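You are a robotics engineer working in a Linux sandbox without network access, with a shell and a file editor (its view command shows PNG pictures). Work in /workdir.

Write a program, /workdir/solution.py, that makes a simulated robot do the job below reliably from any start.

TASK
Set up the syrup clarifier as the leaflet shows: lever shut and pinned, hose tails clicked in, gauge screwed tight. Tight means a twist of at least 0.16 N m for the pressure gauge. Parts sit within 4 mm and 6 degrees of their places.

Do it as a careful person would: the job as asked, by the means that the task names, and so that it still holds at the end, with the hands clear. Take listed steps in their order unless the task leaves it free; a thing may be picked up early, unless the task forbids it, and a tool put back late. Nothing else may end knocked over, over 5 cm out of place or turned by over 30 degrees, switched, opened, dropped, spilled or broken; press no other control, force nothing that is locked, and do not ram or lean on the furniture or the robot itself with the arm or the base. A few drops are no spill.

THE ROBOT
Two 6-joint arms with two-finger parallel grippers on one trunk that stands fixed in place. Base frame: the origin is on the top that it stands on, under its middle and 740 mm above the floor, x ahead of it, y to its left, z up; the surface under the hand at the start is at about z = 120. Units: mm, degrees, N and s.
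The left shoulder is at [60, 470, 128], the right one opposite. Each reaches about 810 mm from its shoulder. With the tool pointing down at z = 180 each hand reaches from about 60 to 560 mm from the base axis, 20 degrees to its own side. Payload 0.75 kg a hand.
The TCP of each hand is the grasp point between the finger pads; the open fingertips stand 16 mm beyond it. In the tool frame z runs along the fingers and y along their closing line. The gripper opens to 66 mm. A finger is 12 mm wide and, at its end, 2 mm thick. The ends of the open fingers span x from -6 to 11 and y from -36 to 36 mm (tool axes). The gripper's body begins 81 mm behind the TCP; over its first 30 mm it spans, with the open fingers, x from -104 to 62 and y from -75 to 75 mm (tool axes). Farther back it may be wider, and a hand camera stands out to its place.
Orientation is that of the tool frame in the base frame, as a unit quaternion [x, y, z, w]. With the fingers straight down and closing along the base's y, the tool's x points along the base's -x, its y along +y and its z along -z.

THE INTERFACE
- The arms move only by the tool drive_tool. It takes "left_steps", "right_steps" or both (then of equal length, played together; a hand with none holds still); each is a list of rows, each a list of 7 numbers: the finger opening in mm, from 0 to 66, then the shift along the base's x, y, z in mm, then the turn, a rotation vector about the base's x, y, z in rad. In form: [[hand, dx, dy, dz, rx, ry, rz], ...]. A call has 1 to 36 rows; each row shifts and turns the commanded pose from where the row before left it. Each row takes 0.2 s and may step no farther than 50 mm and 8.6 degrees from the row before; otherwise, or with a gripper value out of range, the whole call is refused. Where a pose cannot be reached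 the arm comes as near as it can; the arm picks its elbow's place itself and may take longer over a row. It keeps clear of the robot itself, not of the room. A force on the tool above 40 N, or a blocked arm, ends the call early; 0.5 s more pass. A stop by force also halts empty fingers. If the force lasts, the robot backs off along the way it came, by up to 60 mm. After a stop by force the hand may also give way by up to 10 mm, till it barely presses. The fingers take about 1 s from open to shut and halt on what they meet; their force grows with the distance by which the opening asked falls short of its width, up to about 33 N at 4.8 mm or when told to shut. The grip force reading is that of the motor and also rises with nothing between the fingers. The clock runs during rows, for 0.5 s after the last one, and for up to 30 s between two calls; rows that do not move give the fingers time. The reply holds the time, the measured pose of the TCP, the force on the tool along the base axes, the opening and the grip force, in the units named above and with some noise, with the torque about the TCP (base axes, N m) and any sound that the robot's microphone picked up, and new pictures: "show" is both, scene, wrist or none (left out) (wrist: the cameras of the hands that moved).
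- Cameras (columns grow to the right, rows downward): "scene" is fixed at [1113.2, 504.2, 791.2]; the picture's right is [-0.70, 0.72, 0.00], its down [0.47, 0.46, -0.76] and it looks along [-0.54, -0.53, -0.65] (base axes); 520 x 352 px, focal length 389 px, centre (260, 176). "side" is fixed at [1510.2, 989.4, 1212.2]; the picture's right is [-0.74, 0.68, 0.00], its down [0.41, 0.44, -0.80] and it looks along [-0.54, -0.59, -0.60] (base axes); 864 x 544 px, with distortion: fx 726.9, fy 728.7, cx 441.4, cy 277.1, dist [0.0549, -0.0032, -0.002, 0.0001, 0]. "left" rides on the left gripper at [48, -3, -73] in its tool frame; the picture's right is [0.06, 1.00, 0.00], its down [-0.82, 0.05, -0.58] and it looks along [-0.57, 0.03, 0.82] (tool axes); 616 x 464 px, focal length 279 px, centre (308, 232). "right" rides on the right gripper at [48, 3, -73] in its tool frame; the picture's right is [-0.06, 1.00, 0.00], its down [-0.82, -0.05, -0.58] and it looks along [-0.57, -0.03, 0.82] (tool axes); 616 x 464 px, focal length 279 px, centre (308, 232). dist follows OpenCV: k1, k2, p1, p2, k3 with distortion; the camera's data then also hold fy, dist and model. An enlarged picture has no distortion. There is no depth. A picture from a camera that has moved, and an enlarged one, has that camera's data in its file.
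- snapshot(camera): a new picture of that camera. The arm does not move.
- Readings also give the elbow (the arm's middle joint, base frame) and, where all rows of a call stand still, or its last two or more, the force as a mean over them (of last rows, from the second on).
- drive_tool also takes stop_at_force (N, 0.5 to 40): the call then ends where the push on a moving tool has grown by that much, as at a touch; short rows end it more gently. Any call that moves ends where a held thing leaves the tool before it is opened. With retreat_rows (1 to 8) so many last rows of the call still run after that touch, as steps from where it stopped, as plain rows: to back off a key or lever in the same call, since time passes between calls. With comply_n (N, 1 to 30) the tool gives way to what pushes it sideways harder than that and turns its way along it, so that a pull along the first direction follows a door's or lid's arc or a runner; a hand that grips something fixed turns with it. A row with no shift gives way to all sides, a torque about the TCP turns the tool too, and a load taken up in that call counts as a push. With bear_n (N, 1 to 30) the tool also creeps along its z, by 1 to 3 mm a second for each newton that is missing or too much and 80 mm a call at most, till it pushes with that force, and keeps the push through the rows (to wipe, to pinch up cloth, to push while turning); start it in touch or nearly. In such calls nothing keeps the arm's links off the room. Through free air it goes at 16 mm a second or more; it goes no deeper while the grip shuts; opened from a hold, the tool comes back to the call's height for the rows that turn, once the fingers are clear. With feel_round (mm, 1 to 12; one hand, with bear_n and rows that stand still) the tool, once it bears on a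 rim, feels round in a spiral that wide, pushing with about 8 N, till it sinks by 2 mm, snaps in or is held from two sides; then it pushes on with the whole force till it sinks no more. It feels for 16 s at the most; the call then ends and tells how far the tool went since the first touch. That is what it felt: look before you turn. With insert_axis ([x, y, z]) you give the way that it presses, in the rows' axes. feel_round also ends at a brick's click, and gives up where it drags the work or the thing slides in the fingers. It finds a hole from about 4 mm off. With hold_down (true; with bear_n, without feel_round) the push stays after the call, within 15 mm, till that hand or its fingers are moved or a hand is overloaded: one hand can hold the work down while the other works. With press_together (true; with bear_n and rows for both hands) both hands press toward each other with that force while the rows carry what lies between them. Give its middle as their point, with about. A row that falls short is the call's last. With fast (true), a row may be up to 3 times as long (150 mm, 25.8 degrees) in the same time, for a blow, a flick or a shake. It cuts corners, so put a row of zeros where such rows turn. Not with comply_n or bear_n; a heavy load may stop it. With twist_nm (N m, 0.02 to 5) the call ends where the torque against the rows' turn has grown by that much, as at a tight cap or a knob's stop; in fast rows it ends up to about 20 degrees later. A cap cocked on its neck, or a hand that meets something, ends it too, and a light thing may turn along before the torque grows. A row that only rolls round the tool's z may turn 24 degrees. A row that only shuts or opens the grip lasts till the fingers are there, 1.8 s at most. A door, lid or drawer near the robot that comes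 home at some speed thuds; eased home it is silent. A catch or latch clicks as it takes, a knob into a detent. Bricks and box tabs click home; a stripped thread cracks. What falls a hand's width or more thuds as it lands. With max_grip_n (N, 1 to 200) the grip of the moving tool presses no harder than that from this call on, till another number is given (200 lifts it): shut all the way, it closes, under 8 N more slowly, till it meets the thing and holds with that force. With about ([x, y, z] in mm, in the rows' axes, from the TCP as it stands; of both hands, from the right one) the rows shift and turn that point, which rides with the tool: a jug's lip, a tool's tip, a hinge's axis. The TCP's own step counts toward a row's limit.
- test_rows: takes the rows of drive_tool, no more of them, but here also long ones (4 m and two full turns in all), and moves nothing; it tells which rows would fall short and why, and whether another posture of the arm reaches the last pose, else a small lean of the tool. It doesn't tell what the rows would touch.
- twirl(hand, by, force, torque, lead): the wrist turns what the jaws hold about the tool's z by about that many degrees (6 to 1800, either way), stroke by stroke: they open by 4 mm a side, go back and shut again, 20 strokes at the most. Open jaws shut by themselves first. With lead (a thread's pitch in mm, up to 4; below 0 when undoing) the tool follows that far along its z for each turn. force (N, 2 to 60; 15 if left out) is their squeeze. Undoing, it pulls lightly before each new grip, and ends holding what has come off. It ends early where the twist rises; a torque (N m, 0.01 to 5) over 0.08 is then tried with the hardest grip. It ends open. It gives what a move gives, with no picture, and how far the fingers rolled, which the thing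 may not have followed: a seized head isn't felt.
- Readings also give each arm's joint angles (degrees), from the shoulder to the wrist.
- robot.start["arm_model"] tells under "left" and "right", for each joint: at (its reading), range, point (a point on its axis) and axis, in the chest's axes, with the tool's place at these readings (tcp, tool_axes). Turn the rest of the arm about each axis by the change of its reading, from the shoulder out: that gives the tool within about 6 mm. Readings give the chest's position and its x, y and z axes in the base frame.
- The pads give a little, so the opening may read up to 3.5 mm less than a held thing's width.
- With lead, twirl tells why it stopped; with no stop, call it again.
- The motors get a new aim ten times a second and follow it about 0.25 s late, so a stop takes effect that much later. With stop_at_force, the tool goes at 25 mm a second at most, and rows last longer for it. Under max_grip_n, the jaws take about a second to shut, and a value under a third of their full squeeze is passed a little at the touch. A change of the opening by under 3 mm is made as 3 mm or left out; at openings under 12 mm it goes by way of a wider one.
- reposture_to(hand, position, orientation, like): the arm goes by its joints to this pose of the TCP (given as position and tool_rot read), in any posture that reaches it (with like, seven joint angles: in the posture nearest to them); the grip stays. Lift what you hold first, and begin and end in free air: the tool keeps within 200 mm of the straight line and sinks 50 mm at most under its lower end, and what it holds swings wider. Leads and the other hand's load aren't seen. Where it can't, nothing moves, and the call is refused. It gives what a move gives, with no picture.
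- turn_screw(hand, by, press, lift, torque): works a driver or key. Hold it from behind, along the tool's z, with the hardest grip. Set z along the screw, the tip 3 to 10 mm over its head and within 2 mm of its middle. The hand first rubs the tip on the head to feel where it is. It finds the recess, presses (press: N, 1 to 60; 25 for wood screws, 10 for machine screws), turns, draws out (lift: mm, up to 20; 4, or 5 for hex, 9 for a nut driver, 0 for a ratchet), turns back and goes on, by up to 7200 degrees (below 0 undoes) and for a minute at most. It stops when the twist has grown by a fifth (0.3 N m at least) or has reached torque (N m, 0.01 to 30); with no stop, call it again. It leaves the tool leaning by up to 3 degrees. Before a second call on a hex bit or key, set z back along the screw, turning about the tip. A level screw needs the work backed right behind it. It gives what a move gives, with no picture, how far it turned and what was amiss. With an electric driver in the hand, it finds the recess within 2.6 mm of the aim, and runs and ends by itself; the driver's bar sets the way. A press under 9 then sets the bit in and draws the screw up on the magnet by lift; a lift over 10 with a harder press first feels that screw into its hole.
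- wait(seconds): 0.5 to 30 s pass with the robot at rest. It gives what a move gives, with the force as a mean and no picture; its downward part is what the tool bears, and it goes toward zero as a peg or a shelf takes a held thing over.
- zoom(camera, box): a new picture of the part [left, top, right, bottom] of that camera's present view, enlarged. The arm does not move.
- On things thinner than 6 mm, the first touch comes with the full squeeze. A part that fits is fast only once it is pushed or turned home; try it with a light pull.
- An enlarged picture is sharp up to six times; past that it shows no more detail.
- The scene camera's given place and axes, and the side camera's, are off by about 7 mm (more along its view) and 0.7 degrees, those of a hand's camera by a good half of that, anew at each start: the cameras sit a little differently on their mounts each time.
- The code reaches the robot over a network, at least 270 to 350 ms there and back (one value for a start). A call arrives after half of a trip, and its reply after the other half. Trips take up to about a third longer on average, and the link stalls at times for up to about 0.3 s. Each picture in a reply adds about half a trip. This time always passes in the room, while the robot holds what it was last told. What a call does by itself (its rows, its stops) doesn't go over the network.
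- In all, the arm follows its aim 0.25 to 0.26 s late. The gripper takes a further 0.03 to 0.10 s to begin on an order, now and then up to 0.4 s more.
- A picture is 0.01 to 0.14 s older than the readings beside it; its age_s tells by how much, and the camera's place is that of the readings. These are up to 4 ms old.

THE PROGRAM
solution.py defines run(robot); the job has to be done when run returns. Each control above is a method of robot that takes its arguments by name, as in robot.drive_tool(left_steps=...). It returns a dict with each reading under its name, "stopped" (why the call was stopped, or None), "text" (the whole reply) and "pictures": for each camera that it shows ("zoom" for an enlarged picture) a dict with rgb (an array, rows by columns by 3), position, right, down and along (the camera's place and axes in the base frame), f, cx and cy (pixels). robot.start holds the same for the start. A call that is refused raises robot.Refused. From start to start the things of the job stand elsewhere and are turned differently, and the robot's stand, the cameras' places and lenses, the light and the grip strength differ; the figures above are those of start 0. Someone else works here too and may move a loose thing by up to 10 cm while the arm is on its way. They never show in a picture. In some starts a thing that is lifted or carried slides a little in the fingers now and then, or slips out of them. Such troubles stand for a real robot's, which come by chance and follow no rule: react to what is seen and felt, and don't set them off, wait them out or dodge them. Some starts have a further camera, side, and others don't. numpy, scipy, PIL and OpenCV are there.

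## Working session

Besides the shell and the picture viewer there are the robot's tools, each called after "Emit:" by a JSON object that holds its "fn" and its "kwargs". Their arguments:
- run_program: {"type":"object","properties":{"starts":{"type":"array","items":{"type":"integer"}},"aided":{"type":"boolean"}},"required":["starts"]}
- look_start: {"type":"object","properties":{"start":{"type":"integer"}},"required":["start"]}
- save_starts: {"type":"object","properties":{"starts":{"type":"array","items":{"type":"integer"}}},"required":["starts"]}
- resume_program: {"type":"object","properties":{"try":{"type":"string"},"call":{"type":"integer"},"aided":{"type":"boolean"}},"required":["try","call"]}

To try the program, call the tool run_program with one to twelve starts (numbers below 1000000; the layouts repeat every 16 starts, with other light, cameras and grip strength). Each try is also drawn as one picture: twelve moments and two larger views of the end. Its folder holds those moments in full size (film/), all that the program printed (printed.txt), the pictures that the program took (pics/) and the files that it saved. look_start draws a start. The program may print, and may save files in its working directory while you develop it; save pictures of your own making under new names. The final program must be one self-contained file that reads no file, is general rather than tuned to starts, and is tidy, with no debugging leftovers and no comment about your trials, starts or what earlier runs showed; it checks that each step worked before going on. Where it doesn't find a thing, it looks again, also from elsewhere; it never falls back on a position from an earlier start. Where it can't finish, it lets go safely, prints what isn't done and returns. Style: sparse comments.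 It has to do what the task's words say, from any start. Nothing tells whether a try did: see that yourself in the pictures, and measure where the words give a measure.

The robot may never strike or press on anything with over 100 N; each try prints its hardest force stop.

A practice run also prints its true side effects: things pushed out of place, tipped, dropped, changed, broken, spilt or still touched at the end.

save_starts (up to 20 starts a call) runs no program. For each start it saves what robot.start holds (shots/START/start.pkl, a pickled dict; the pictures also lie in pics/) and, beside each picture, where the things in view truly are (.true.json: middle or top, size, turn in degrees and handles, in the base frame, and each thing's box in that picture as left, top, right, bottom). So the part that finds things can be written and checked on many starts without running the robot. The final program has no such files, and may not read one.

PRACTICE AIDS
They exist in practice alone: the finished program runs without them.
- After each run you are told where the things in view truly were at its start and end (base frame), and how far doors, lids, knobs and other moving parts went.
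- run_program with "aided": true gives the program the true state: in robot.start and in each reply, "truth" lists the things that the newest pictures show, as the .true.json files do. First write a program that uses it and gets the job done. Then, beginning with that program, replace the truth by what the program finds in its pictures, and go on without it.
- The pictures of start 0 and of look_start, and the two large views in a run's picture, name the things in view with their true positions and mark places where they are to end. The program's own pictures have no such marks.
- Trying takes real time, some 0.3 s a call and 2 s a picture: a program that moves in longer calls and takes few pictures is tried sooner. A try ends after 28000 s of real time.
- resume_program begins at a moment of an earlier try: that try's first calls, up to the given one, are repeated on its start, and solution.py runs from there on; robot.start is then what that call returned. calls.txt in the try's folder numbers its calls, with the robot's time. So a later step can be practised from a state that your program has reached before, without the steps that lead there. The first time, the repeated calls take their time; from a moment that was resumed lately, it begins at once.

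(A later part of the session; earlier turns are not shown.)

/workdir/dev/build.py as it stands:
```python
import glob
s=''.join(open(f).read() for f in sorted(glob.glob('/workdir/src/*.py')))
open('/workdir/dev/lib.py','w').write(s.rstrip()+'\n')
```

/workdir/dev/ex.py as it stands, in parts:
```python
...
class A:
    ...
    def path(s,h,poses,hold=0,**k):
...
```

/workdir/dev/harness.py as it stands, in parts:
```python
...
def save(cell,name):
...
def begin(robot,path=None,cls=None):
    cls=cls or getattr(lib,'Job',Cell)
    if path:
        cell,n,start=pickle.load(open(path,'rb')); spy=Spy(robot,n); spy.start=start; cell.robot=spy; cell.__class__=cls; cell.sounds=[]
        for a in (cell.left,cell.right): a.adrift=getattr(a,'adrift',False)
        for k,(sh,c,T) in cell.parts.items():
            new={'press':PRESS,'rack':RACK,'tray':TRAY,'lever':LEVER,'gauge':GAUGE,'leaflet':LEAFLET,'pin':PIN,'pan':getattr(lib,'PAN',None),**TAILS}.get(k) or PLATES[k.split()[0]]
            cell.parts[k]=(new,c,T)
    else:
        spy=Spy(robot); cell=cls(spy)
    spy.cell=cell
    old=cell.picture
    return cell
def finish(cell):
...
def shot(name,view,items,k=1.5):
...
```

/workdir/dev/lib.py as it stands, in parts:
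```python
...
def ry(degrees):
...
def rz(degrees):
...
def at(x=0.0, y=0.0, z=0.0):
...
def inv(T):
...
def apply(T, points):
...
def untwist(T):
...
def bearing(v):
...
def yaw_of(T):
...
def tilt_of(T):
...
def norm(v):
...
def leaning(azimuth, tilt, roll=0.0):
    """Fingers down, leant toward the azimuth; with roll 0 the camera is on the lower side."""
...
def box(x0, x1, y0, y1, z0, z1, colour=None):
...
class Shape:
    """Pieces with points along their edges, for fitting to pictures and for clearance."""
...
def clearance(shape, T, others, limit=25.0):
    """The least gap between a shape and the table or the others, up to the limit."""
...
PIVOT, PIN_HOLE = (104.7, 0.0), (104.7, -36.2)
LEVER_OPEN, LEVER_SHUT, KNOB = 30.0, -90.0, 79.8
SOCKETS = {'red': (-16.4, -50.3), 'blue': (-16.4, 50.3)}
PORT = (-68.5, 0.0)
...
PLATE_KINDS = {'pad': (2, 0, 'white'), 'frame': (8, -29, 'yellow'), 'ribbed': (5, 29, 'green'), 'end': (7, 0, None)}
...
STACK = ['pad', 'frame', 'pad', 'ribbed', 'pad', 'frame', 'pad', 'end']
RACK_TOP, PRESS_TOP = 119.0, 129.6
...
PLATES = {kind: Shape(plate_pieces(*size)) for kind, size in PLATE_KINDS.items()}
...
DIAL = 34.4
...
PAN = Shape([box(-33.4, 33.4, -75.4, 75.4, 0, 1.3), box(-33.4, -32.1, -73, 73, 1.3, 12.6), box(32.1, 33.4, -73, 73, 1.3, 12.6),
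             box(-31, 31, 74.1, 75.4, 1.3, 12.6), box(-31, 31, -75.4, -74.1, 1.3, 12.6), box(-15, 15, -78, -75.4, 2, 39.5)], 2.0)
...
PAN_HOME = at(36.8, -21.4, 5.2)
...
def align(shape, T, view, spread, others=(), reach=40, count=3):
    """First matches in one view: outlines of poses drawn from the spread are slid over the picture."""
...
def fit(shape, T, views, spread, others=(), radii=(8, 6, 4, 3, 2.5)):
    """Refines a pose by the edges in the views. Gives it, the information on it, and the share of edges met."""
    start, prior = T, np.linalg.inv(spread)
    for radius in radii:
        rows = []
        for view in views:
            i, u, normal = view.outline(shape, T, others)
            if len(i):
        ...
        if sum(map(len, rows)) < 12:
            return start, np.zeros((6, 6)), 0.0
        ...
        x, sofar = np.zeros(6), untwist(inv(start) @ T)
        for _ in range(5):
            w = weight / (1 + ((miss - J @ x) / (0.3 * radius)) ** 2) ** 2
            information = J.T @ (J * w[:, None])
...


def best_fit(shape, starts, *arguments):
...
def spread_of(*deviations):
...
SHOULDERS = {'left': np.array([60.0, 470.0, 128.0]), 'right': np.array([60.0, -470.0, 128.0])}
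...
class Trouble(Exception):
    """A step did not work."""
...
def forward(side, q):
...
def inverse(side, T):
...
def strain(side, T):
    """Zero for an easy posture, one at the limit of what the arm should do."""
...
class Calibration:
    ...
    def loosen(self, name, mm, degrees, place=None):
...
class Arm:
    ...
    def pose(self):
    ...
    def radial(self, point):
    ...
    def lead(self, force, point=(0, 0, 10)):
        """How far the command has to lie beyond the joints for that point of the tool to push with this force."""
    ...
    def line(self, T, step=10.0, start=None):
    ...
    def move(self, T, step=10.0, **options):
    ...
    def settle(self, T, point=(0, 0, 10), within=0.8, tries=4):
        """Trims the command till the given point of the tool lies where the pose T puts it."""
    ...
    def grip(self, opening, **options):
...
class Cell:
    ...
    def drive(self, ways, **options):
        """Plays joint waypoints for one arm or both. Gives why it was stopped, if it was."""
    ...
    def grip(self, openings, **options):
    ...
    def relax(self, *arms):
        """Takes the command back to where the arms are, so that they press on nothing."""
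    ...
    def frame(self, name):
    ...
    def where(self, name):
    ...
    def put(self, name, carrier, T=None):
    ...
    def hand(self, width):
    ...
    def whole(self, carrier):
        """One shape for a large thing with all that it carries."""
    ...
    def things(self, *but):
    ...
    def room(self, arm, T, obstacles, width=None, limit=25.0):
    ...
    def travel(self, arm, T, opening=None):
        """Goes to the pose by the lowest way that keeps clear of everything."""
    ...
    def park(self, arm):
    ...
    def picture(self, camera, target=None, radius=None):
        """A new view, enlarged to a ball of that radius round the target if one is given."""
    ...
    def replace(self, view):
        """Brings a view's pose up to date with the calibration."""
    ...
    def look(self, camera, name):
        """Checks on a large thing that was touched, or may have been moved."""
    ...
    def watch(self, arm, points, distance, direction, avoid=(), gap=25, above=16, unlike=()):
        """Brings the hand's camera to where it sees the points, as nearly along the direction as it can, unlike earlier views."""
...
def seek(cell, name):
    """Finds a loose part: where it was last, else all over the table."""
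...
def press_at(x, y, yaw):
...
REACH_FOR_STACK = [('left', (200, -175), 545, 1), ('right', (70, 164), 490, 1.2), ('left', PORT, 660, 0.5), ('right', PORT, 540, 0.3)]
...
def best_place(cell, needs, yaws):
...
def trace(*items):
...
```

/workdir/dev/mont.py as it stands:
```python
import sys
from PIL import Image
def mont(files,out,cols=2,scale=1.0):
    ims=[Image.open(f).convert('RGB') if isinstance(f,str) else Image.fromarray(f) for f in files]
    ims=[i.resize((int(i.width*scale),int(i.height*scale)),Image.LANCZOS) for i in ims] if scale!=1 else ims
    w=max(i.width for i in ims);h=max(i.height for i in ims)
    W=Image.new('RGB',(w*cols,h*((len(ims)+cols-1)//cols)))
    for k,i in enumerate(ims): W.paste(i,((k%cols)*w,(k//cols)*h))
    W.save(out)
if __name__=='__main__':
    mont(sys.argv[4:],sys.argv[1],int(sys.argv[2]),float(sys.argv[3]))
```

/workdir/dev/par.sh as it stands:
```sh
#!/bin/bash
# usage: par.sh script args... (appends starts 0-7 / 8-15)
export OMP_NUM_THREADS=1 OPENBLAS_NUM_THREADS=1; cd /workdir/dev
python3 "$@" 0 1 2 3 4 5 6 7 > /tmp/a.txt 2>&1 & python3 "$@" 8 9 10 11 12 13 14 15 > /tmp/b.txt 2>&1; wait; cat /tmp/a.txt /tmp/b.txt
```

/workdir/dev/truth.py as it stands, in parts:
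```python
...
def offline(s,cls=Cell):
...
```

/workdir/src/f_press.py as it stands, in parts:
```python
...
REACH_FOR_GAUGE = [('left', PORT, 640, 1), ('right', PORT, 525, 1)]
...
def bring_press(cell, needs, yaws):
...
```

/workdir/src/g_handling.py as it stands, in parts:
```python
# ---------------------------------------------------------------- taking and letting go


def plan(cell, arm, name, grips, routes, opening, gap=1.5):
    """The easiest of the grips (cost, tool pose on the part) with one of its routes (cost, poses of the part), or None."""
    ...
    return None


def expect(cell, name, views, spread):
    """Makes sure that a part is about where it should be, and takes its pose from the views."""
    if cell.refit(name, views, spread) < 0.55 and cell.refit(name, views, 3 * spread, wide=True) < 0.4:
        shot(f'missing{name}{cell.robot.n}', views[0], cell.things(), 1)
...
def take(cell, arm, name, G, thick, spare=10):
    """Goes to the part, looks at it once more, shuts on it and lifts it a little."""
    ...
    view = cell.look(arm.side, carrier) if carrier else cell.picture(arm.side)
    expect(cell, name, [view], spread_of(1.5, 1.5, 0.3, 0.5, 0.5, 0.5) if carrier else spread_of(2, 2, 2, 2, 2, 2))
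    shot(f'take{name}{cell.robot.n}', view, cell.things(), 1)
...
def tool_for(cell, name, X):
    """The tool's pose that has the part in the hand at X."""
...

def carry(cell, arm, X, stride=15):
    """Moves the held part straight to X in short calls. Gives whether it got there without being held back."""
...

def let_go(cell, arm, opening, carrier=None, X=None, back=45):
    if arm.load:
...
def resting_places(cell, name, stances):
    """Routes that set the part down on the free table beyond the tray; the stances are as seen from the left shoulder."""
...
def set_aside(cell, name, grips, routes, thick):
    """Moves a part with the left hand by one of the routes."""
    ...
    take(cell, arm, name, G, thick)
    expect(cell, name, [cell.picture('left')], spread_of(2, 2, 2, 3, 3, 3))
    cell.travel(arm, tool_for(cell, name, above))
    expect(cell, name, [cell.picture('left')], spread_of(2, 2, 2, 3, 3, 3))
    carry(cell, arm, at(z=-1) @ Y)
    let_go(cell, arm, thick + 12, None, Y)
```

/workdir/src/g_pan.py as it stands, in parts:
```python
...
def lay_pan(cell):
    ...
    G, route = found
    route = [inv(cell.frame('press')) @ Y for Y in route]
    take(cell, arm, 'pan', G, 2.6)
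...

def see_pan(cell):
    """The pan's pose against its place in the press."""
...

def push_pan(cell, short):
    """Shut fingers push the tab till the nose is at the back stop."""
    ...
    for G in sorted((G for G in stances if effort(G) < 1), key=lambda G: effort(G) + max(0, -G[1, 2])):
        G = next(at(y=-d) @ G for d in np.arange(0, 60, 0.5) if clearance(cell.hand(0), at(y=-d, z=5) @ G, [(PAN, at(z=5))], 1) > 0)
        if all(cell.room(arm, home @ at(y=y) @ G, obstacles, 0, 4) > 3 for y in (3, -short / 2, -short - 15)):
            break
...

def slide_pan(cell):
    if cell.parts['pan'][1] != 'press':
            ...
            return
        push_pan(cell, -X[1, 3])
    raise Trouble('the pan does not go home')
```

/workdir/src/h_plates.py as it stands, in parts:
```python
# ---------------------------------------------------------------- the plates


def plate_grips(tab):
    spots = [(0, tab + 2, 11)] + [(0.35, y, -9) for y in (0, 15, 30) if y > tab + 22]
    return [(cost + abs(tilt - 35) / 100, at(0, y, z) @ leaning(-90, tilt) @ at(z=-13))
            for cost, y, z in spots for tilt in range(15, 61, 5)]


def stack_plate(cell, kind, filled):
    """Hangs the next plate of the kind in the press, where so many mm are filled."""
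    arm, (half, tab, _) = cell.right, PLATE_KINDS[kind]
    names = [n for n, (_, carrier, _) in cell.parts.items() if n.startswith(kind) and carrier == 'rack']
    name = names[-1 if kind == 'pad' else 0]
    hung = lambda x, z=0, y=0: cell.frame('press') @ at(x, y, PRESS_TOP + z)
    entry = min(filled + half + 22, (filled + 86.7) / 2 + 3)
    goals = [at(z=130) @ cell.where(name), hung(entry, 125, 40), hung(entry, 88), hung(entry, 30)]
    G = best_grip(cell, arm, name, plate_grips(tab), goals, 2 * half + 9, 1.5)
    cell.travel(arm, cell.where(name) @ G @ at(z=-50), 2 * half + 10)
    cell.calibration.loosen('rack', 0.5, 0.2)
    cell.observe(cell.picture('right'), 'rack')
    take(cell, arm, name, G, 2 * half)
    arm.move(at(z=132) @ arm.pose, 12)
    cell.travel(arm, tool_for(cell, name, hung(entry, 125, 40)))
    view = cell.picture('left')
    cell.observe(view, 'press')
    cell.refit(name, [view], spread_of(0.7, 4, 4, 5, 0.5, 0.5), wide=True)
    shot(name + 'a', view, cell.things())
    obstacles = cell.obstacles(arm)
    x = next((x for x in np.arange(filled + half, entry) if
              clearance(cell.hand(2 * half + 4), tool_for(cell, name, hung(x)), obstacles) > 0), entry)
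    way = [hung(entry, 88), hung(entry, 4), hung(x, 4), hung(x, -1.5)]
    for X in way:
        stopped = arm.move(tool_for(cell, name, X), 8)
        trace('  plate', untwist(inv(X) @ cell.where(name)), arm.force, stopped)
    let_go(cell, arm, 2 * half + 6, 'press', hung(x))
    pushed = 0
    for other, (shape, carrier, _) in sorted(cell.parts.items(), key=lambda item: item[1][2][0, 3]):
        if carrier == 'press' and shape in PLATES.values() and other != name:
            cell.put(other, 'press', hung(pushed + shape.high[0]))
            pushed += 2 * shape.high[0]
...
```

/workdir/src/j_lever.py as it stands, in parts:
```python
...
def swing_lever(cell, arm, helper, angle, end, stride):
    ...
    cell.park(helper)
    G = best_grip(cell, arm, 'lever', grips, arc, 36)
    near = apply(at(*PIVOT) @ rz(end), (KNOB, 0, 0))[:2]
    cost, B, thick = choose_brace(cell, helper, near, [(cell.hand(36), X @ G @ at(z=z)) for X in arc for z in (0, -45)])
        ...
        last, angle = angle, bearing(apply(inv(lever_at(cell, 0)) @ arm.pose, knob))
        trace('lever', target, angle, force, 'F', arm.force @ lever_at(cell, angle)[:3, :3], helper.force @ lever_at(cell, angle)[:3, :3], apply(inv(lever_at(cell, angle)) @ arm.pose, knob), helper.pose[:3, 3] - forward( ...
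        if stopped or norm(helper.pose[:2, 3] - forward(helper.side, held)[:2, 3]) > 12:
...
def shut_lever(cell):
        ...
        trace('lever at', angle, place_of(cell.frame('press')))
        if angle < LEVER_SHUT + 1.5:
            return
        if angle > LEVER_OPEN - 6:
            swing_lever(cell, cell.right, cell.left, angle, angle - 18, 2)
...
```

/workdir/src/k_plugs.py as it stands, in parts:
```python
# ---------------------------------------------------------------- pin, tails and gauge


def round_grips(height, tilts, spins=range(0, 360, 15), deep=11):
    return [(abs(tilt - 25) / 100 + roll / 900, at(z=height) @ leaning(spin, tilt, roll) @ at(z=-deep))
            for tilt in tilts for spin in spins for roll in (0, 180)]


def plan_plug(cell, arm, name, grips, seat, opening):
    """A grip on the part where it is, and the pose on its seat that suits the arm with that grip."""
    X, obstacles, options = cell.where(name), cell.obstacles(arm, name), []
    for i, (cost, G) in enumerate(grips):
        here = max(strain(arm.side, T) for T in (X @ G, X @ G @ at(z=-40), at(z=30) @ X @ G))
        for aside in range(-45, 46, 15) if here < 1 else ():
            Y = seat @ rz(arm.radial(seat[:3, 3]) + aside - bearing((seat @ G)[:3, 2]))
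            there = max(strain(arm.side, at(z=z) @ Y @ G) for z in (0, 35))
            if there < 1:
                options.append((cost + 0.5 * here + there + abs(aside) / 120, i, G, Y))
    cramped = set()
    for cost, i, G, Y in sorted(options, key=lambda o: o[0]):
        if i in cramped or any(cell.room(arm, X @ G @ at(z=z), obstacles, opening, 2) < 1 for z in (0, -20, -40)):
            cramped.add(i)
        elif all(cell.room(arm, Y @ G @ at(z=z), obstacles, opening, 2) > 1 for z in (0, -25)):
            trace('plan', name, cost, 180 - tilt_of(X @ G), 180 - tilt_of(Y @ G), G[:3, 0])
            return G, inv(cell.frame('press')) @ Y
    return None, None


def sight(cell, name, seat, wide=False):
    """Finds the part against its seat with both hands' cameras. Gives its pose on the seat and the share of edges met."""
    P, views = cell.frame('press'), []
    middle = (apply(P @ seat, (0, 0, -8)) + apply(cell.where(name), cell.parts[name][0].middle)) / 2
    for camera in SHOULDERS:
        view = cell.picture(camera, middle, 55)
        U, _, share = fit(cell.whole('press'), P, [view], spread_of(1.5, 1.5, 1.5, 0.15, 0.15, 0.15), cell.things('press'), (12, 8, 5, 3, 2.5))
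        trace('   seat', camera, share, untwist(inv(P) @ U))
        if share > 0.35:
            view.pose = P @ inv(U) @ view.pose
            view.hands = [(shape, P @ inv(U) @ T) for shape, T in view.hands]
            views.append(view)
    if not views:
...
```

View /workdir/runs/028_start0/film.png

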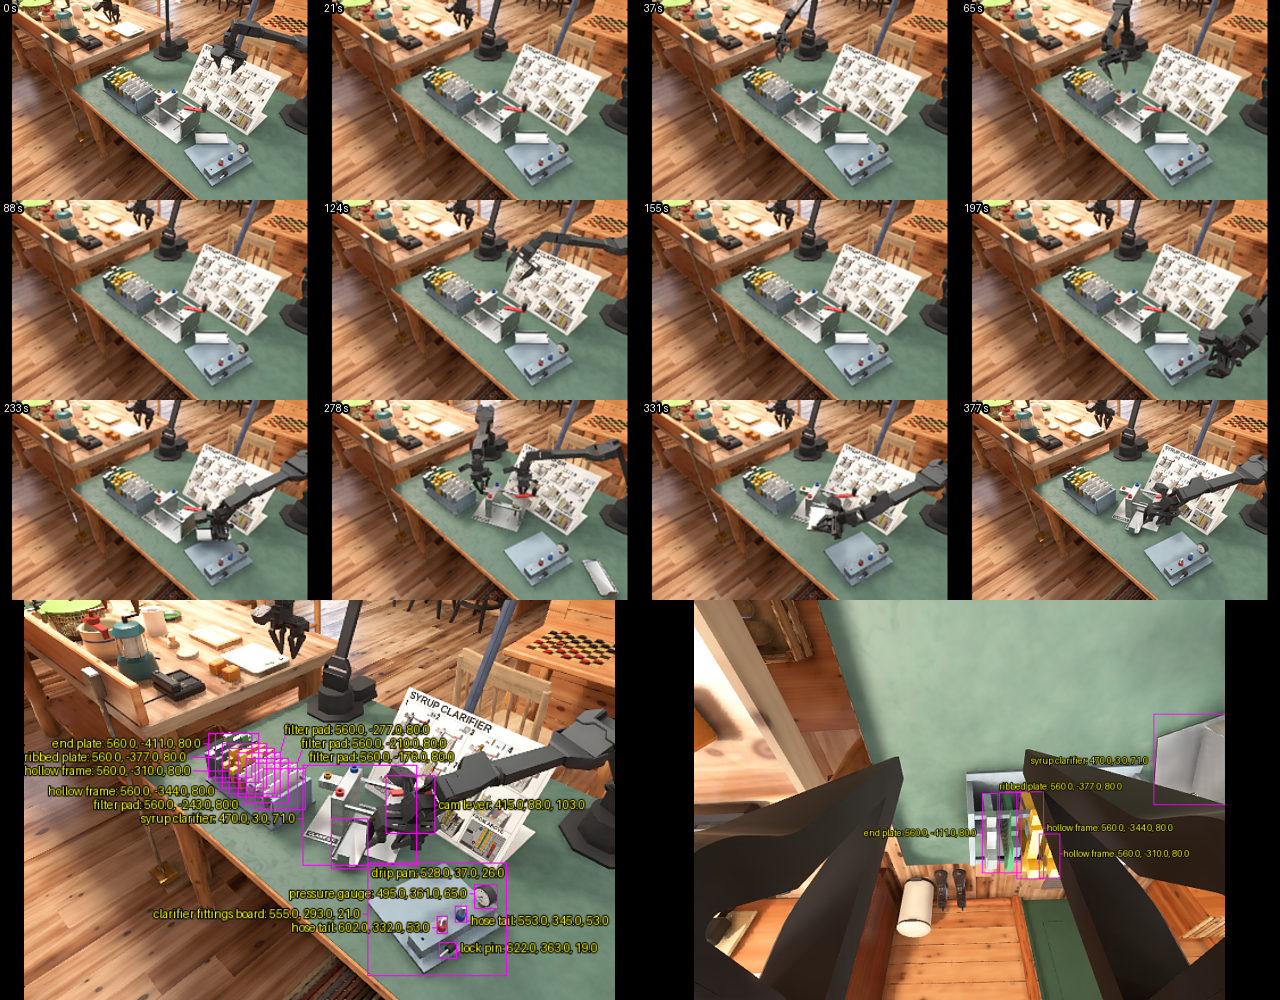

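```bash
cd /workdir; python3 - <<'E'
p='src/g_pan.py'; s=open(p).read()
s=s.replace("""        G = next(at(y=-d) @ G for d in np.arange(0, 60, 0.5) if clearance(cell.hand(0), at(y=-d, z=5) @ G, [(PAN, at(z=5))], 1) > 0)
""","""        G = next(at(y=-d) @ G for d in np.arange(0, 250, 0.5) if clearance(cell.hand(0), at(y=-d, z=200) @ G, [(PAN, at(z=200))], 1) > 0)
""")
s=s.replace("""        if all(cell.room(arm, home @ at(y=y) @ G, obstacles, 0, 4) > 3 for y in (3, -short / 2, -short - 15)):""",
"""        if apply(G, (3.5, 0, 16))[1] > -92 and all(cell.room(arm, home @ at(y=y) @ G, obstacles, 0, 4) > 3 for y in (3, -short / 2, -short - 15)):""")
i=s.index("    route = [inv(cell.frame('press')) @ Y for Y in route]"); j=s.index("def see_pan")
s=s[:i]+'''    above, outside, inside, end = [inv(cell.frame('press')) @ Y for Y in route]
    take(cell, arm, 'pan', G, 2.6)
    expect(cell, 'pan', [cell.picture('left')], LOOSE_SPREAD)
    cell.travel(arm, tool_for(cell, 'pan', cell.frame('press') @ above))
    for Y in (outside, inside):
        expect(cell, 'pan', [cell.look('left', 'press')], LOOSE_SPREAD)
        if arm.move(tool_for(cell, 'pan', cell.frame('press') @ Y), 7):
            raise Trouble('the pan caught on its way in')
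    arm.settle(tool_for(cell, 'pan', cell.frame('press') @ inside), apply(cell.parts['pan'][2], (0, 75, 0)))
    short = lower(cell, arm, at(z=-9) @ cell.frame('press') @ inside, 4)
    arm.move(tool_for(cell, 'pan', cell.frame('press') @ at(z=min(short, 3) + 0.5) @ end), 4)
    let_go(cell, arm, 12, 'press')


'''+s[j:]
open(p,'w').write(s)

p='src/g_handling.py'; s=open(p).read()
i=s.index('def carry'); j=s.index('def let_go')
s=s[:i]+'''def lower(cell, arm, X, stride):
    """Lowers the held part to X in short calls, or till it touches. Gives how far above X it is then."""
    way = arm.line(tool_for(cell, arm.load, X), stride / 3)
    for i in range(0, len(way), 3):
        stopped = cell.drive({arm: way[i:i + 3]})
        lag = arm.pose[:3, 3] - forward(arm.side, arm.aim)[:3, 3]
        trace('     lower', cell.where(arm.load)[:3, 3] - X[:3, 3], lag, arm.force)
        if stopped or lag[2] > 4:
            break
    return cell.where(arm.load)[2, 3] - X[2, 3]


'''+s[j:]
s=s.replace("""def plan(""","""LOOSE_SPREAD = spread_of(2, 2, 2, 2.5, 2.5, 2.5)


def plan(""",1)
s=s.replace("< 0.55 and cell.refit","< 0.5 and cell.refit")
s=s.replace("else spread_of(2, 2, 2, 2, 2, 2))","else LOOSE_SPREAD)").replace("spread_of(2, 2, 2, 3, 3, 3)","LOOSE_SPREAD")
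s=s.replace("""    carry(cell, arm, at(z=-1) @ Y)
""","""    arm.move(tool_for(cell, name, at(z=10) @ Y), 7)
    lower(cell, arm, at(z=1) @ Y, 3)
""")
s=s.replace("# ---------------------------------------------------------------- taking and letting go\n\n\nLOOSE","# ---------------------------------------------------------------- taking and letting go\n\nLOOSE")
open(p,'w').write(s)

open('src/h_plates.py','w').write('''# ---------------------------------------------------------------- the plates

CAM_FACE = 86.7


def plate_grips(tab):
    return [(abs(tilt - 25) / 100, at(0, tab - 2, 7.5) @ leaning(-90, tilt) @ at(-3.5, 0, -16)) for tilt in range(10, 61, 5)]


def hung(cell, x, z=0.0):
    return cell.frame('press') @ at(x, 0, PRESS_TOP + z)


def hanging(cell):
    """The plates in the press, from the head on."""
    names = [name for name, (shape, carrier, _) in cell.parts.items() if carrier == 'press' and shape in PLATES.values()]
    return sorted(names, key=lambda name: cell.parts[name][2][0, 3])


def close_up(cell):
    """Notes that the plates in the press are now face to face. Gives the length of the stack."""
    filled = 0
    for name in hanging(cell):
        half = cell.parts[name][0].high[0]
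        cell.put(name, 'press', hung(cell, filled + half))
        filled += 2 * half
    return filled


def watch_stack(cell):
    P = cell.frame('press')
    avoid = [(Shape([box(-40, 130, -80, 200, 100, 420)], 20), P)]
    cell.watch(cell.left, apply(P, [(50, -50, 250), (50, 50, 250), (50, 0, 150), (0, 0, 135)]), 290, P[:3, :3] @ (-1, 0, -0.6), avoid)


def hang_plate(cell, name):
    """Lowers the plate in the right hand between the rails, shoves the stack up to the head with it, and hangs it."""
    arm, half = cell.right, cell.parts[name][0].high[0]
    end = max([0] + [cell.parts[n][2][0, 3] + cell.parts[n][0].high[0] for n in hanging(cell)])
    entry = min(end + half + 14, (end + CAM_FACE) / 2)
    cell.travel(arm, tool_for(cell, name, hung(cell, entry, 135)))
    for _ in range(3):
        view = cell.look('left', 'press')
        expect(cell, name, [view], spread_of(0.7, 2, 2, 3, 0.5, 0.5))
        shot(f'{name}a{cell.robot.n}', view, cell.things())
        arm.move(tool_for(cell, name, hung(cell, entry, 126)), 5)
        arm.settle(tool_for(cell, name, hung(cell, entry, 126)), apply(cell.parts[name][2], (0, 0, -100)), 1.2, 2)
        if lower(cell, arm, hung(cell, entry, 26), 14) < 6:
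            break
        arm.trim = np.zeros(6)
        arm.move(tool_for(cell, name, hung(cell, entry, 135)), 10)
    else:
        raise Trouble(f'the {name} does not go between the rails')
    filled = close_up(cell)
    if end > filled + 0.5:
        arm.move(tool_for(cell, name, hung(cell, filled + half, 26)), 3)
        trim, arm.trim = arm.trim, arm.trim + arm.lead(-3 * cell.frame('press')[:3, 0])
        cell.drive({arm: [arm.aim] * 2})
        trace('  shoved', untwist(inv(hung(cell, filled + half, 26)) @ cell.where(name)), arm.force)
        arm.trim = trim
    obstacles = cell.obstacles(arm)
    x = next((x for x in np.arange(filled + half + 0.5, CAM_FACE - half - 2)
              if clearance(cell.hand(2 * half + 3), tool_for(cell, name, hung(cell, x, 1)), obstacles, 1) > 0), CAM_FACE - half - 2)
    arm.move(tool_for(cell, name, hung(cell, x, 26)), 4)
    arm.settle(tool_for(cell, name, hung(cell, x, 26)), within=1.2, tries=2)
    short = lower(cell, arm, hung(cell, x, -1), 9)
    trace('hung', name, x, filled + half, short, untwist(inv(hung(cell, x)) @ cell.where(name)))
    let_go(cell, arm, 2 * half + 5, 'press', hung(cell, x))
    view = cell.look('left', 'press')
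    expect(cell, name, [view], spread_of(2, 1.5, 0.7, 0.5, 1.5, 1))
    shot(f'{name}b{cell.robot.n}', view, cell.things())


def stack_plates(cell):
    arm = cell.right
    watch_stack(cell)
    for kind in STACK[len(hanging(cell)):]:
        half, tab, _ = PLATE_KINDS[kind]
        names = [n for n, (_, carrier, _) in cell.parts.items() if n.startswith(kind) and carrier == 'rack']
        name = names[-1 if kind == 'pad' else 0]
        route = [at(z=130) @ cell.where(name)] + [hung(cell, x, z) for x, z in ((70, 135), (20, 135), (75, 30))]
        found = plan(cell, arm, name, plate_grips(tab), lambda G: [(0, route)], 2 * half + 8)
        if not found:
            raise Trouble(f'the right hand finds no grip on the {name}')
        take(cell, arm, name, found[0], 2 * half)
        arm.move(at(z=100) @ forward('right', arm.aim), 12)
        hang_plate(cell, name)
    cell.park(arm)


''')

p='src/j_lever.py'; s=open(p).read()
s=s.replace("""    G = best_grip(cell, arm, 'lever', grips, arc, 36)
""","""    found = plan(cell, arm, 'lever', grips, lambda G: [(0, arc)], 36, 2.5)
    if not found:
        raise Trouble(f'the {arm.side} hand finds no grip on the lever')
    G = found[0]
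""")
s=s.replace(", [t.get('now') for t in cell.readings.get('truth', []) if 'lever' in t['name']])",")")
s=s.replace("""        if angle < LEVER_SHUT + 1.5:
            return
""","""        if angle < LEVER_SHUT + 1.5:
            return close_up(cell)
""")
s=s.rstrip()+"\n\n\n"
open(p,'w').write(s)

open('src/k_plugs.py','w').write('''# ---------------------------------------------------------------- pin, tails and gauge


def round_grips(height, depth, tilts, spins=range(0, 360, 15)):
    """Grips across an upright part, with the fingers' ends so deep beyond its axis."""
    return [(abs(tilt - 25) / 100 + roll / 900, at(z=height) @ leaning(spin, tilt, roll) @ at(-3.5, 0, depth - 16))
            for tilt in tilts for spin in spins for roll in (0, 180)]


TAIL_GRIPS = round_grips(8.5, 4, range(10, 71, 10))
GAUGE_GRIPS = round_grips(DIAL + 3, 9, range(10, 71, 10), (0, 180))
PIN_GRIPS = round_grips(8.5, 4, range(10, 81, 10), range(0, 360, 10))


def seat_routes(cell, mouth):
    """For a grip, the ways of the part down into a mouth on the press, turned to suit the left arm."""
    S = cell.frame('press') @ mouth

    def routes(G):
        for aside in range(-45, 46, 15):
            Y = S @ rz(cell.left.radial(S[:3, 3]) + aside - bearing((S @ G)[:3, 2]))
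            yield abs(aside) / 120, [at(z=45) @ Y, Y]
    return routes


def sight(cell, name, seat):
    """Looks at a part and its seat with both hands' cameras. Gives the seat's pose as the left hand sees it."""
    P, shape, others, views, presses = cell.frame('press'), cell.whole('press'), cell.things('press'), [], []
    middle = (apply(P @ seat, (0, 0, -8)) + apply(cell.where(name), cell.parts[name][0].middle)) / 2
    for camera in SHOULDERS:
        view, spread = cell.picture(camera, middle, 60), spread_of(1.5, 1.5, 1.5, 0.15, 0.15, 0.15)
        U, _, share = fit(shape, P, [view], spread, others, (12, 8, 5, 3, 2.5))
        if share < 0.5:
            U, _, share = best_fit(shape, [U] + align(shape, P, view, 4 * spread, others), [view], 4 * spread, others)
        trace('   seat', camera, share, untwist(inv(P) @ U))
        if share > 0.35:
            presses.append(U)
            shift = presses[0] @ inv(U)
            view.pose, view.hands = shift @ view.pose, [(hand, shift @ T) for hand, T in view.hands]
            views.append(view)
    if not views:
        raise Trouble('the press is not where it was')
    try:
        expect(cell, name, views, spread_of(2, 2, 2, 3, 3, 3))
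    finally:
        for view in views:
            shot(f'{name}{cell.robot.n}{view.camera}', view, cell.things(), 1)
    return presses[0] @ seat


def lower_into(cell, name, seat):
    """Brings the part in the left hand down into its seat. Gives the seat's pose as that hand sees it."""
    arm, length = cell.left, -cell.parts[name][0].low[2]
    above = lambda S, z: tool_for(cell, name, S @ at(z=length + z))
    cell.travel(arm, above(cell.frame('press') @ seat, 25))
    cell.look('right', 'press')
    for _ in range(3):
        arm.move(above(cell.frame('press') @ seat, 9), 5)
        S = sight(cell, name, seat)
        for height in (4, 2.5, 2, 2, 2):
            arm.move(above(S, height), 3)
            arm.settle(above(S, height), apply(cell.parts[name][2], (0, 0, -length)), within=0.5, tries=3)
            S = sight(cell, name, seat)
            tip = apply(inv(S) @ cell.where(name), (0, 0, -length))
            trace('  tip', tip, tilt_of(inv(S) @ cell.where(name)))
            if norm(tip[:2]) < 0.6 and height < 4:
                break
        short = lower(cell, arm, S @ at(z=max(0, length - 14) - 2), 3)
        if short < 7:
            return S
        arm.trim = np.zeros(6)
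    raise Trouble(f'the {name} does not go into its seat')


def press_home(cell, name, S, forces):
    """Pushes the part down its seat, ever harder. Gives whether it clicked."""
    arm, cell.sounds = cell.left, []
    arm.move(tool_for(cell, name, S), 2)
    trim = arm.trim.copy()
    for force in forces:
        arm.trim = trim + arm.lead(np.array([0, 0, -force]), cell.parts[name][2][:3, 3])
        stopped = cell.drive({arm: [arm.aim] * 2})
        trace('  push', force, untwist(inv(S) @ cell.where(name)), arm.force, cell.sounds)
        if stopped or cell.sounds:
            break
    return bool(cell.sounds)


def watch_seat(cell, G, seat):
    T = cell.frame('press') @ seat
    across = rz(cell.left.radial(T[:3, 3]) + 90)[:3, 0] - (0, 0, 0.6)
    avoid = [(cell.hand(30), at(z=z) @ T @ G) for z in (0, 40, 80)]
    cell.watch(cell.right, apply(T, [(0, 0, 0), (0, 0, 10), (0, 0, 20)]), 220, across, avoid)


def stage_small(cell, name, grips, thick):
    """Lays a small part down near the left arm, its tip pointing away from it."""
    low = cell.parts[name][0].high[0]
    stances = [rz(yaw) @ at(z=low) @ ry(-90) @ rz(spin) for yaw in (-30, 0, 30) for spin in range(0, 360, 30)]
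    routes = [(abs(norm(route[-1][:2, 3] - SHOULDERS['left'][:2]) - 480) / 200, route) for route in resting_places(cell, name, stances)]
    set_aside(cell, name, grips, sorted(routes, key=lambda r: r[0])[:108], thick)


def plug(cell, name, grips, mouth, thick):
    """Takes a part and lowers it into its seat. Gives the seat on the press and its pose as the left hand sees it."""
    arm = cell.left
    cell.park(cell.right)
    if cell.parts[name][1] != 'tray':
        seek(cell, name)
    found = plan(cell, arm, name, grips, seat_routes(cell, mouth), thick + 8, 0.5)
    if not found:
        stage_small(cell, name, grips, thick)
        seek(cell, name)
        found = plan(cell, arm, name, grips, seat_routes(cell, mouth), thick + 8, 0.5)
    if not found:
        raise Trouble(f'the left hand finds no grip on the {name}')
    G, seat = found[0], inv(cell.frame('press')) @ found[1][-1]
    watch_seat(cell, G, seat)
    take(cell, arm, name, G, thick)
    return seat, lower_into(cell, name, seat)


def release(cell, name, seat, opening):
    """Lets go of a seated part. Gives its pose against its seat."""
    cell.relax(cell.left)
    let_go(cell, cell.left, opening, 'press', cell.frame('press') @ seat)
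    S = sight(cell, name, seat)
    X = inv(S) @ cell.where(name)
    trace('seated', name, untwist(X))
    cell.put(name, 'press', cell.frame('press') @ seat)
    return X


def fit_pin(cell):
    seat, S = plug(cell, 'pin', PIN_GRIPS, at(*PIN_HOLE, 139), 16.2)
    lower(cell, cell.left, S, 3)
    press_home(cell, 'pin', S, (4, 8))
    release(cell, 'pin', seat, 26)


def fit_tail(cell, colour):
    seat, S = plug(cell, colour, TAIL_GRIPS, at(*SOCKETS[colour], 142), 19)
    clicked = press_home(cell, colour, S, range(6, 37, 5))
    trace('clicked', clicked)
    release(cell, colour, seat, 29)


def fit_gauge(cell):
    arm, mouth = cell.left, at(*PORT, 139.7)
    cell.park(cell.right)
    if cell.parts['gauge'][1] == 'tray' and not plan(cell, arm, 'gauge', GAUGE_GRIPS, seat_routes(cell, mouth), 28, 0.5):
        bring_press(cell, REACH_FOR_GAUGE, range(70, 131, 3))
    seat, S = plug(cell, 'gauge', GAUGE_GRIPS, mouth, 20)
    press_home(cell, 'gauge', S, (3, 6))
    T = forward('left', arm.aim)
    turned = lambda a: S @ rz(-a) @ inv(S) @ T
    angles = list(itertools.takewhile(lambda a: strain('left', turned(a)) < 1, range(0, 31, 5)))
    cell.drive({arm: [inverse('left', turned(a)) for a in angles or [0]]})
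    release(cell, 'gauge', seat @ rz(yaw_of(inv(S) @ cell.where('gauge'))), 36)


def choose_stroke(cell):
    """A grip on the gauge, by its faces or its rim, with the angle through which the right hand can turn it."""
    X, options = cell.where('gauge'), []
    for spin, tilt, roll in itertools.product((0, 90, 180, 270), range(10, 56, 5), (0, 180)):
        G = at(z=DIAL) @ leaning(spin, tilt, roll) @ at(z=-2)
        if strain('right', X @ G @ at(z=-45)) < 1:
            angles = list(itertools.takewhile(lambda a: strain('right', X @ rz(-a) @ G) < 0.95, range(0, 95, 5)))
            if len(angles) > 2:
                options.append((tilt / 30 - len(angles), G, 41.8 if spin % 180 else 20, angles[-1]))
    obstacles = cell.obstacles(cell.right, 'gauge')
    for _, G, thick, by in sorted(options, key=lambda o: o[0]):
        if all(cell.room(cell.right, X @ rz(-a) @ G, obstacles, 58, 4) > 3 for a in np.linspace(0, by, 5)):
            return G, thick, by
    raise Trouble('the right hand finds no grip on the gauge')


def stroke(cell):
    """Turns the gauge on clockwise. Gives whether it has come up tight."""
    arm, (G, thick, by) = cell.right, choose_stroke(cell)
    cell.travel(arm, cell.where('gauge') @ G @ at(z=-45), 58)
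    cell.look('right', 'press')
    X = cell.where('gauge')
    arm.move(X @ G, 7)
    arm.settle(X @ G, (0, 0, 0), within=1.0, tries=2)
    arm.grip(0)
    width, angle, torque, tight = arm.width, 0, 0, False
    trace('stroke', thick, width, by, 180 - tilt_of(G))
    while abs(width - thick) < 5 and angle < by and not tight:
        angle = min(by, angle + (2 if torque > 0.18 else 5))
        stopped = cell.drive({arm: [inverse('right', X @ rz(-angle) @ G)]})
        turned = -yaw_of(inv(X) @ arm.pose @ inv(G))
        torque = cell.readings['right_moment'][2]
        trace('   turn', angle, turned, np.array(cell.readings['right_moment']), arm.force, arm.width, cell.sounds)
        tight = torque > 0.45 and angle - turned > 1.5
        if stopped:
            break
    cell.put('gauge', 'press', X @ rz(yaw_of(inv(X) @ arm.pose @ inv(G))))
    cell.relax(arm)
    let_go(cell, arm, 58)
    return tight


def tighten_gauge(cell):
    cell.park(cell.left)
    for _ in range(30):
        if stroke(cell):
            return cell.park(cell.right)
    raise Trouble('the gauge does not come up tight')


''')
p='src/f_press.py'; s=open(p).read(); s=s.rstrip()+"\n\n\n"; open(p,'w').write(s)
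E
python3 dev/build.py
cat > solution.py <<'E'
import sys; sys.path.insert(0,'/workdir/dev')
from harness import *
def run(robot):
    c=begin(robot,'/workdir/runs/028_start0/ck_press.pkl')
    try:
        slide_pan(c); save(c,'pan')
        stack_plates(c); save(c,'plates')
        shut_lever(c); save(c,'lever')
        fit_pin(c); save(c,'pin')
        fit_tail(c,'red'); fit_tail(c,'blue'); save(c,'tails')
        fit_gauge(c); save(c,'gauge')
        tighten_gauge(c)
    except Trouble as e: print('TROUBLE',e)
    finally: finish(c)
E
sed -i "s/for a in (cell.left,cell.right): a.adrift=getattr(a,'adrift',False)/for a in (cell.left,cell.right): a.adrift=getattr(a,'adrift',False); a.held=getattr(a,'held',0)/" dev/harness.py
```

```text
(no output)
```

Emit:
{"fn": "resume_program", "kwargs": {"try": "028_start0", "call": 108}}

```text
start 0: the program ran to its end; ended at 365 s after 34 calls; force stops 0; side effects: none; picture: runs/029_start0/film.png
truly, at the start (base frame, mm): syrup clarifier middle [540.0, 5.0, 71.0], turned 90.0 degrees; filter pad middle [560.0, -176.0, 80.0], turned 90.0 degrees; hollow frame middle [560.0, -344.0, 80.0], turned 90.0 degrees; filter pad middle [560.0, -210.0, 80.0], turned 90.0 degrees; ribbed plate middle [560.0, -377.0, 80.0], turned 90.0 degrees; filter pad middle [560.0, -243.0, 80.0], turned 90.0 degrees; hollow frame middle [560.0, -310.0, 80.0], turned 90.0 degrees; filter pad middle [560.0, -277.0, 80.0], turned 90.0 degrees; end plate middle [560.0, -411.0, 80.0], turned 90.0 degrees; drip pan middle [501.0, 220.0, 31.0], turned 44.0 degrees; lock pin middle [622.0, 363.0, 19.0], turned -98.0 degrees; hose tail middle [602.0, 332.0, 53.0], turned 75.0 degrees; hose tail middle [553.0, 345.0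, 53.0], turned 75.0 degrees; pressure gauge middle [495.0, 361.0, 65.0], turned 75.0 degrees; lamp battery middle [320.0, -720.0, 141.0], turned 94.0 degrees; lamp battery middle [320.0, -800.0, 141.0], turned 97.0 degrees
truly, at the end (base frame, mm): syrup clarifier middle [470.0, 3.0, 71.0], turned 112.0 degrees; filter pad middle [560.0, -176.0, 80.0], turned 90.0 degrees; hollow frame middle [560.0, -344.0, 80.0], turned 90.0 degrees; filter pad middle [560.0, -210.0, 80.0], turned 90.0 degrees; ribbed plate middle [560.0, -377.0, 80.0], turned 90.0 degrees; filter pad middle [560.0, -243.0, 80.0], turned 90.0 degrees; hollow frame middle [560.0, -310.0, 80.0], turned 90.0 degrees; filter pad middle [560.0, -277.0, 80.0], turned 90.0 degrees; end plate middle [560.0, -411.0, 80.0], turned 90.0 degrees; drip pan middle [526.0, 40.0, 26.0], turned 112.0 degrees; lock pin middle [622.0, 363.0, 19.0], turned -98.0 degrees; hose tail middle [602.0, 332.0, 53.0], turned 75.0 degrees; hose tail middle [553.0, 345.0, 53.0], turned 75.0 degrees; pressure gauge middle [495.0, 361.0, 65.0], turned 75.0 degrees; cam lever middle [415.0, 88.0, 103.0], turned to 0.0 degrees (shut 0.0, open 120.0); clarifier fittings board middle [555.0, 293.0, 21.0], turned 75.0 degrees
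truly, parts that move: cam lever turns from 0 (shut) to 120 (open) degrees: 0 at the start, 0 to 0 on the way, 0 at the end
TROUBLE the left hand finds no room to push the pan
```

```bash
cd /workdir; cat > dev/t31.py <<'E'
from truth import *
for s in map(int,sys.argv[1:]):
    cell=c=offline(s)
    goal=best_place(c,REACH_FOR_STACK,range(100,131,3)); c.calibration.loosen('press',0,0,press_at(*goal))
    arm, home, obstacles = cell.left, cell.frame('press') @ PAN_HOME, cell.obstacles(cell.left, 'pan'); short=57
    out=[]
    for azimuth,tilt,roll,z in itertools.product(range(130,221,10),range(10,81,10),(0,45,-45,90,-90,135,-135,180),(18,)):
        G=at(0,-78,z)@leaning(azimuth,tilt,roll)@at(-3.5,0,-16)
        e=max(strain('left', home @ at(y=y) @ G) for y in (0, -short - 15))
        if e<1:
            d=next(d for d in np.arange(0, 250, 1.) if clearance(cell.hand(0), at(y=-d, z=200) @ G, [(PAN, at(z=200))], 1) > 0)
            G=at(y=-d)@G
            r=[cell.room(arm, home @ at(y=y) @ G, obstacles, 0, 14) for y in (3, -short / 2, -short - 15)]
            out.append((round(min(r),1),azimuth,tilt,roll,round(e,2),d,np.round(r).tolist()))
    print(s,goal); [print('  ',*o) for o in sorted(out,reverse=True)[:8]]
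E
cd dev; python3 t31.py 0 3 9
```

```text
0 [478.   2. 112.]
   -1.2 180 40 -45 0.77 14.0 [-1.0, 14.0, 14.0]
   -2.2 170 50 -45 0.75 9.0 [-2.0, 14.0, 14.0]
   -3.0 190 40 -45 0.48 18.0 [-3.0, 13.0, 14.0]
   -3.0 170 50 -90 0.74 8.0 [-3.0, 11.0, 14.0]
   -3.1 180 50 -90 0.28 10.0 [-3.0, 10.0, 10.0]
   -4.0 170 50 -135 0.7 9.0 [-4.0, 8.0, 8.0]
   -4.7 190 50 -90 0.57 12.0 [-5.0, 5.0, 11.0]
   -5.0 180 60 -90 0.13 10.0 [1.0, -1.0, -5.0]
3 [502. -46. 124.]
   5.3 160 50 -90 0.94 6.0 [5.0, 14.0, 14.0]
   3.6 160 50 -135 0.9 7.0 [8.0, 8.0, 4.0]
   2.8 160 50 -45 0.95 7.0 [3.0, 14.0, 14.0]
   1.1 160 60 -45 0.66 6.0 [1.0, 3.0, 3.0]
   -1.0 160 50 135 0.82 7.0 [-1.0, 7.0, 7.0]
   -1.2 180 40 -45 0.75 14.0 [-1.0, 14.0, 14.0]
   -2.2 170 50 -45 0.52 9.0 [-2.0, 14.0, 14.0]
   -2.3 160 50 45 0.87 9.0 [-2.0, 10.0, 14.0]
9 [484.  11. 112.]
   -1.2 180 40 -45 0.8 14.0 [-1.0, 14.0, 14.0]
   -2.2 170 50 -45 0.79 9.0 [-2.0, 14.0, 14.0]
   -3.0 190 40 -45 0.5 18.0 [-3.0, 13.0, 14.0]
   -3.0 170 50 -90 0.79 8.0 [-3.0, 10.0, 13.0]
   -3.1 180 50 -90 0.31 10.0 [-3.0, 10.0, 11.0]
   -4.0 170 50 -135 0.75 9.0 [-4.0, 8.0, 13.0]
   -4.7 190 50 -90 0.51 12.0 [-5.0, 5.0, 11.0]
   -5.0 180 60 -90 0.15 10.0 [1.0, -3.0, -5.0]
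```

```bash
cd /workdir; cat > dev/t31.py <<'E'
from truth import *
for s in map(int,sys.argv[1:]):
    cell=c=offline(s)
    goal=best_place(c,REACH_FOR_STACK,range(100,131,3)); c.calibration.loosen('press',0,0,press_at(*goal))
    arm, home, obstacles = cell.left, cell.frame('press') @ PAN_HOME, cell.obstacles(cell.left, 'pan'); short=57
    out=[]
    for azimuth,tilt,roll,z in itertools.product(range(150,221,10),range(20,81,10),(0,20,-20,40,-40),(18,)):
        R=leaning(azimuth,tilt,roll)
        G=at(0,-78,z)@R@at(-3.5,-35*np.sign(R[1,1]),-16)
        e=max(strain('left', home @ at(y=y) @ G) for y in (0, -short - 15))
        if e<1.2:
            d=next(d for d in np.arange(0, 250, 1.) if clearance(cell.hand(66), at(y=-d, z=200) @ G, [(PAN, at(z=200))], 1) > 0)
            G=at(y=-d)@G
            r=[cell.room(arm, home @ at(y=y) @ G, obstacles, 66, 14) for y in (3, -short / 2, -short - 15)]
            out.append((round(min(r),1),azimuth,tilt,roll,round(e,2),d,np.round(r).tolist()))
    print(s,goal); [print('  ',*o) for o in sorted([o for o in out if o[0]>3],key=lambda o:o[4])[:4]]
E
cd dev; python3 t31.py 0 3 7 9 12 13 15
```

```text
0 [478.   2. 112.]
   7.1 170 70 40 0.86 9.0 [7.0, 12.0, 9.0]
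   7.3 170 60 40 0.99 10.0 [7.0, 14.0, 14.0]
   7.4 170 60 20 1.07 9.0 [7.0, 14.0, 12.0]
   3.2 170 60 0 1.12 6.0 [10.0, 4.0, 3.0]
3 [502. -46. 124.]
   3.2 170 60 0 0.61 6.0 [3.0, 3.0, 3.0]
   7.3 170 60 40 0.63 10.0 [7.0, 13.0, 12.0]
   7.4 170 60 20 0.64 9.0 [7.0, 14.0, 14.0]
   10.3 170 50 0 0.97 7.0 [10.0, 14.0, 14.0]
7 [493.  14. 112.]
   5.9 170 70 40 1.1 9.0 [7.0, 7.0, 6.0]
9 [484.  11. 112.]
   7.1 170 70 40 0.91 9.0 [7.0, 13.0, 9.0]
   7.3 170 60 40 1.04 10.0 [7.0, 14.0, 14.0]
   7.4 170 60 20 1.16 9.0 [7.0, 14.0, 14.0]
12 [508.   5. 118.]
   7.1 170 70 40 0.78 9.0 [7.0, 14.0, 14.0]
   5.5 170 70 20 0.92 7.0 [6.0, 8.0, 8.0]
   7.3 170 60 40 0.94 10.0 [7.0, 14.0, 14.0]
   7.4 170 60 20 0.99 9.0 [7.0, 14.0, 14.0]
13 [505.  59. 130.]
   6.2 170 40 -20 0 6.0 [6.0, 6.0, 6.0]
   10.3 170 50 0 0 7.0 [10.0, 14.0, 14.0]
   9.2 170 50 20 0 11.0 [9.0, 14.0, 14.0]
   9.5 170 50 40 0 12.0 [10.0, 14.0, 14.0]
15 [451.  -7. 109.]
   6.3 170 70 40 0.72 9.0 [7.0, 8.0, 6.0]
   7.3 170 60 40 0.85 10.0 [7.0, 14.0, 14.0]
   7.4 170 60 20 0.91 9.0 [7.0, 10.0, 11.0]
   3.2 170 60 0 0.93 6.0 [4.0, 3.0, 3.0]
```

```bash
cd /workdir; python3 - <<'E'
p='src/g_pan.py'; s=open(p).read()
i=s.index('def push_pan'); j=s.index('def slide_pan')
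s=s[:i]+'''def choose_push(cell, y):
    """A finger's stance behind the tab and the opening that let it push the pan farthest from y. Gives them and that end."""
    arm, home, obstacles, options = cell.left, cell.frame('press') @ PAN_HOME, cell.obstacles(cell.left, 'pan'), []
    for azimuth, tilt, roll in itertools.product(range(150, 211, 10), range(20, 71, 10), (0, 20, -20, 40, -45, -90)):
        for opening in (0, 66) if roll > -45 else (0,):
            G = at(0, -78, 18) @ leaning(azimuth, tilt, roll) @ at(-3.5, opening / 2, -16)
            if strain('left', home @ at(y=y - 18) @ G) < 1:
                back = next(d for d in itertools.count() if clearance(cell.hand(opening), at(y=-d, z=200) @ G, [(PAN, at(z=200))], 1) > 0)
                G = at(y=0.5 - back) @ G
                options.append((max(strain('left', home @ at(y=v) @ G) for v in (0, y - 12)) + back / 30, G, opening))
    for end in np.arange(0, y + 1, -12):
        for cost, G, opening in sorted(options, key=lambda o: o[0]):
            if cost < 1.5 and all(cell.room(arm, home @ at(y=v) @ G, obstacles, opening, 5) > 4 for v in (end + 2, (end + y) / 2, y - 12)):
                trace('push', G[:3, 3], G[:3, 2], cost, opening, end)
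                return G, opening, end
    raise Trouble('the left hand finds no room to push the pan')


def push_pan(cell, y):
    """A finger pushes the tab toward the back stop."""
    arm, home = cell.left, cell.frame('press') @ PAN_HOME
    G, opening, end = choose_push(cell, y)
    start = home @ at(y=y - 12) @ G
    cell.travel(arm, start @ at(z=-45), opening)
    arm.move(start, 8)
    arm.settle(start, within=1.5, tries=2)
    arm.move(home @ at(y=end + 1) @ G, 4)
    arm.trim = arm.trim + arm.lead(4 * home[:3, 1])
    cell.drive({arm: [arm.aim] * 2})
    trace('pushed', apply(inv(home), arm.pose[:3, 3]) - G[:3, 3])
    cell.put('pan', 'press', home @ at(y=min(0, apply(inv(home), arm.pose[:3, 3])[1] - G[1, 3])))
    arm.trim = np.zeros(6)
    arm.move(home @ at(y=end - 14) @ G, 7)
    arm.move(home @ at(y=end - 14) @ G @ at(z=-45), 10)


'''+s[j:]
s=s.replace("""    for _ in range(3):
        X = see_pan(cell)""","""    for _ in range(5):
        X = see_pan(cell)""").replace("push_pan(cell, -X[1, 3])","push_pan(cell, X[1, 3])")
open(p,'w').write(s)
E
python3 dev/build.py; cat > dev/t31.py <<'E'
from truth import *
for s in map(int,sys.argv[1:]):
    cell=c=offline(s); t0=time.time()
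    goal=best_place(c,REACH_FOR_STACK,range(100,131,3)); c.calibration.loosen('press',0,0,press_at(*goal))
    y=-60; print(s)
    try:
        while y<0: G,o,y=choose_push(c,y)
    except Trouble as e: print(e)
    print(round(time.time()-t0,1))
E
dev/par.sh t31.py | paste -s -d' ' | sed 's/ \([0-9]*\) push/\n\1 push/g' | cut -c1-220
```

```text
0 push [   2.76 -111.37   45.92] [-0.93  0.16 -0.34] 1.32 66 0 0.6
1 push [ 10.32 -90.98  28.28] [-0.72  0.26 -0.64] 0.47 0 0 0.7
2 push [   2.76 -111.37   45.92] [-0.93  0.16 -0.34] 0.95 66 0 0.6
3 push [  -2.12 -111.51   46.69] [-0.85  0.15 -0.5 ] 1.08 66 0 0.5
4 push [  -2.12 -111.51   46.69] [-0.85  0.15 -0.5 ] 1.24 66 0 0.7
5 push [ 11.82 -90.53  26.  ] [-0.81  0.3  -0.5 ] 0.67 0 0 0.6
6 push [   6.19 -120.1    29.03] [-0.85  0.15 -0.5 ] 0.78 66 0 0.6
7 push [   6.86 -114.53   45.92] [-0.94  0.   -0.34] 1.11 66 -12 push [   2.76 -111.37   45.92] [-0.93  0.16 -0.34] 0.83 66 0 1.2
8 push [  -2.12 -111.51   46.69] [-0.85  0.15 -0.5 ] 1.17 66 0 0.7
9 push [   2.76 -111.37   45.92] [-0.93  0.16 -0.34] 1.39 66 0 0.6
10 push [  -2.12 -111.51   46.69] [-0.85  0.15 -0.5 ] 1.41 66 0 0.6
11 push [   2.76 -111.37   45.92] [-0.93  0.16 -0.34] 1.23 66 0 0.6
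12 push [   2.76 -111.37   45.92] [-0.93  0.16 -0.34] 1.23 66 0 0.5
13 push [ 10.32 -90.98  28.28] [-0.72  0.26 -0.64] 0.2 0 0 0.6
14 push [ 11.82 -90.53  26.  ] [-0.81  0.3  -0.5 ] 0.51 0 0 0.6
15 push [   2.76 -111.37   45.92] [-0.93  0.16 -0.34] 1.18 66 0 0.6
```

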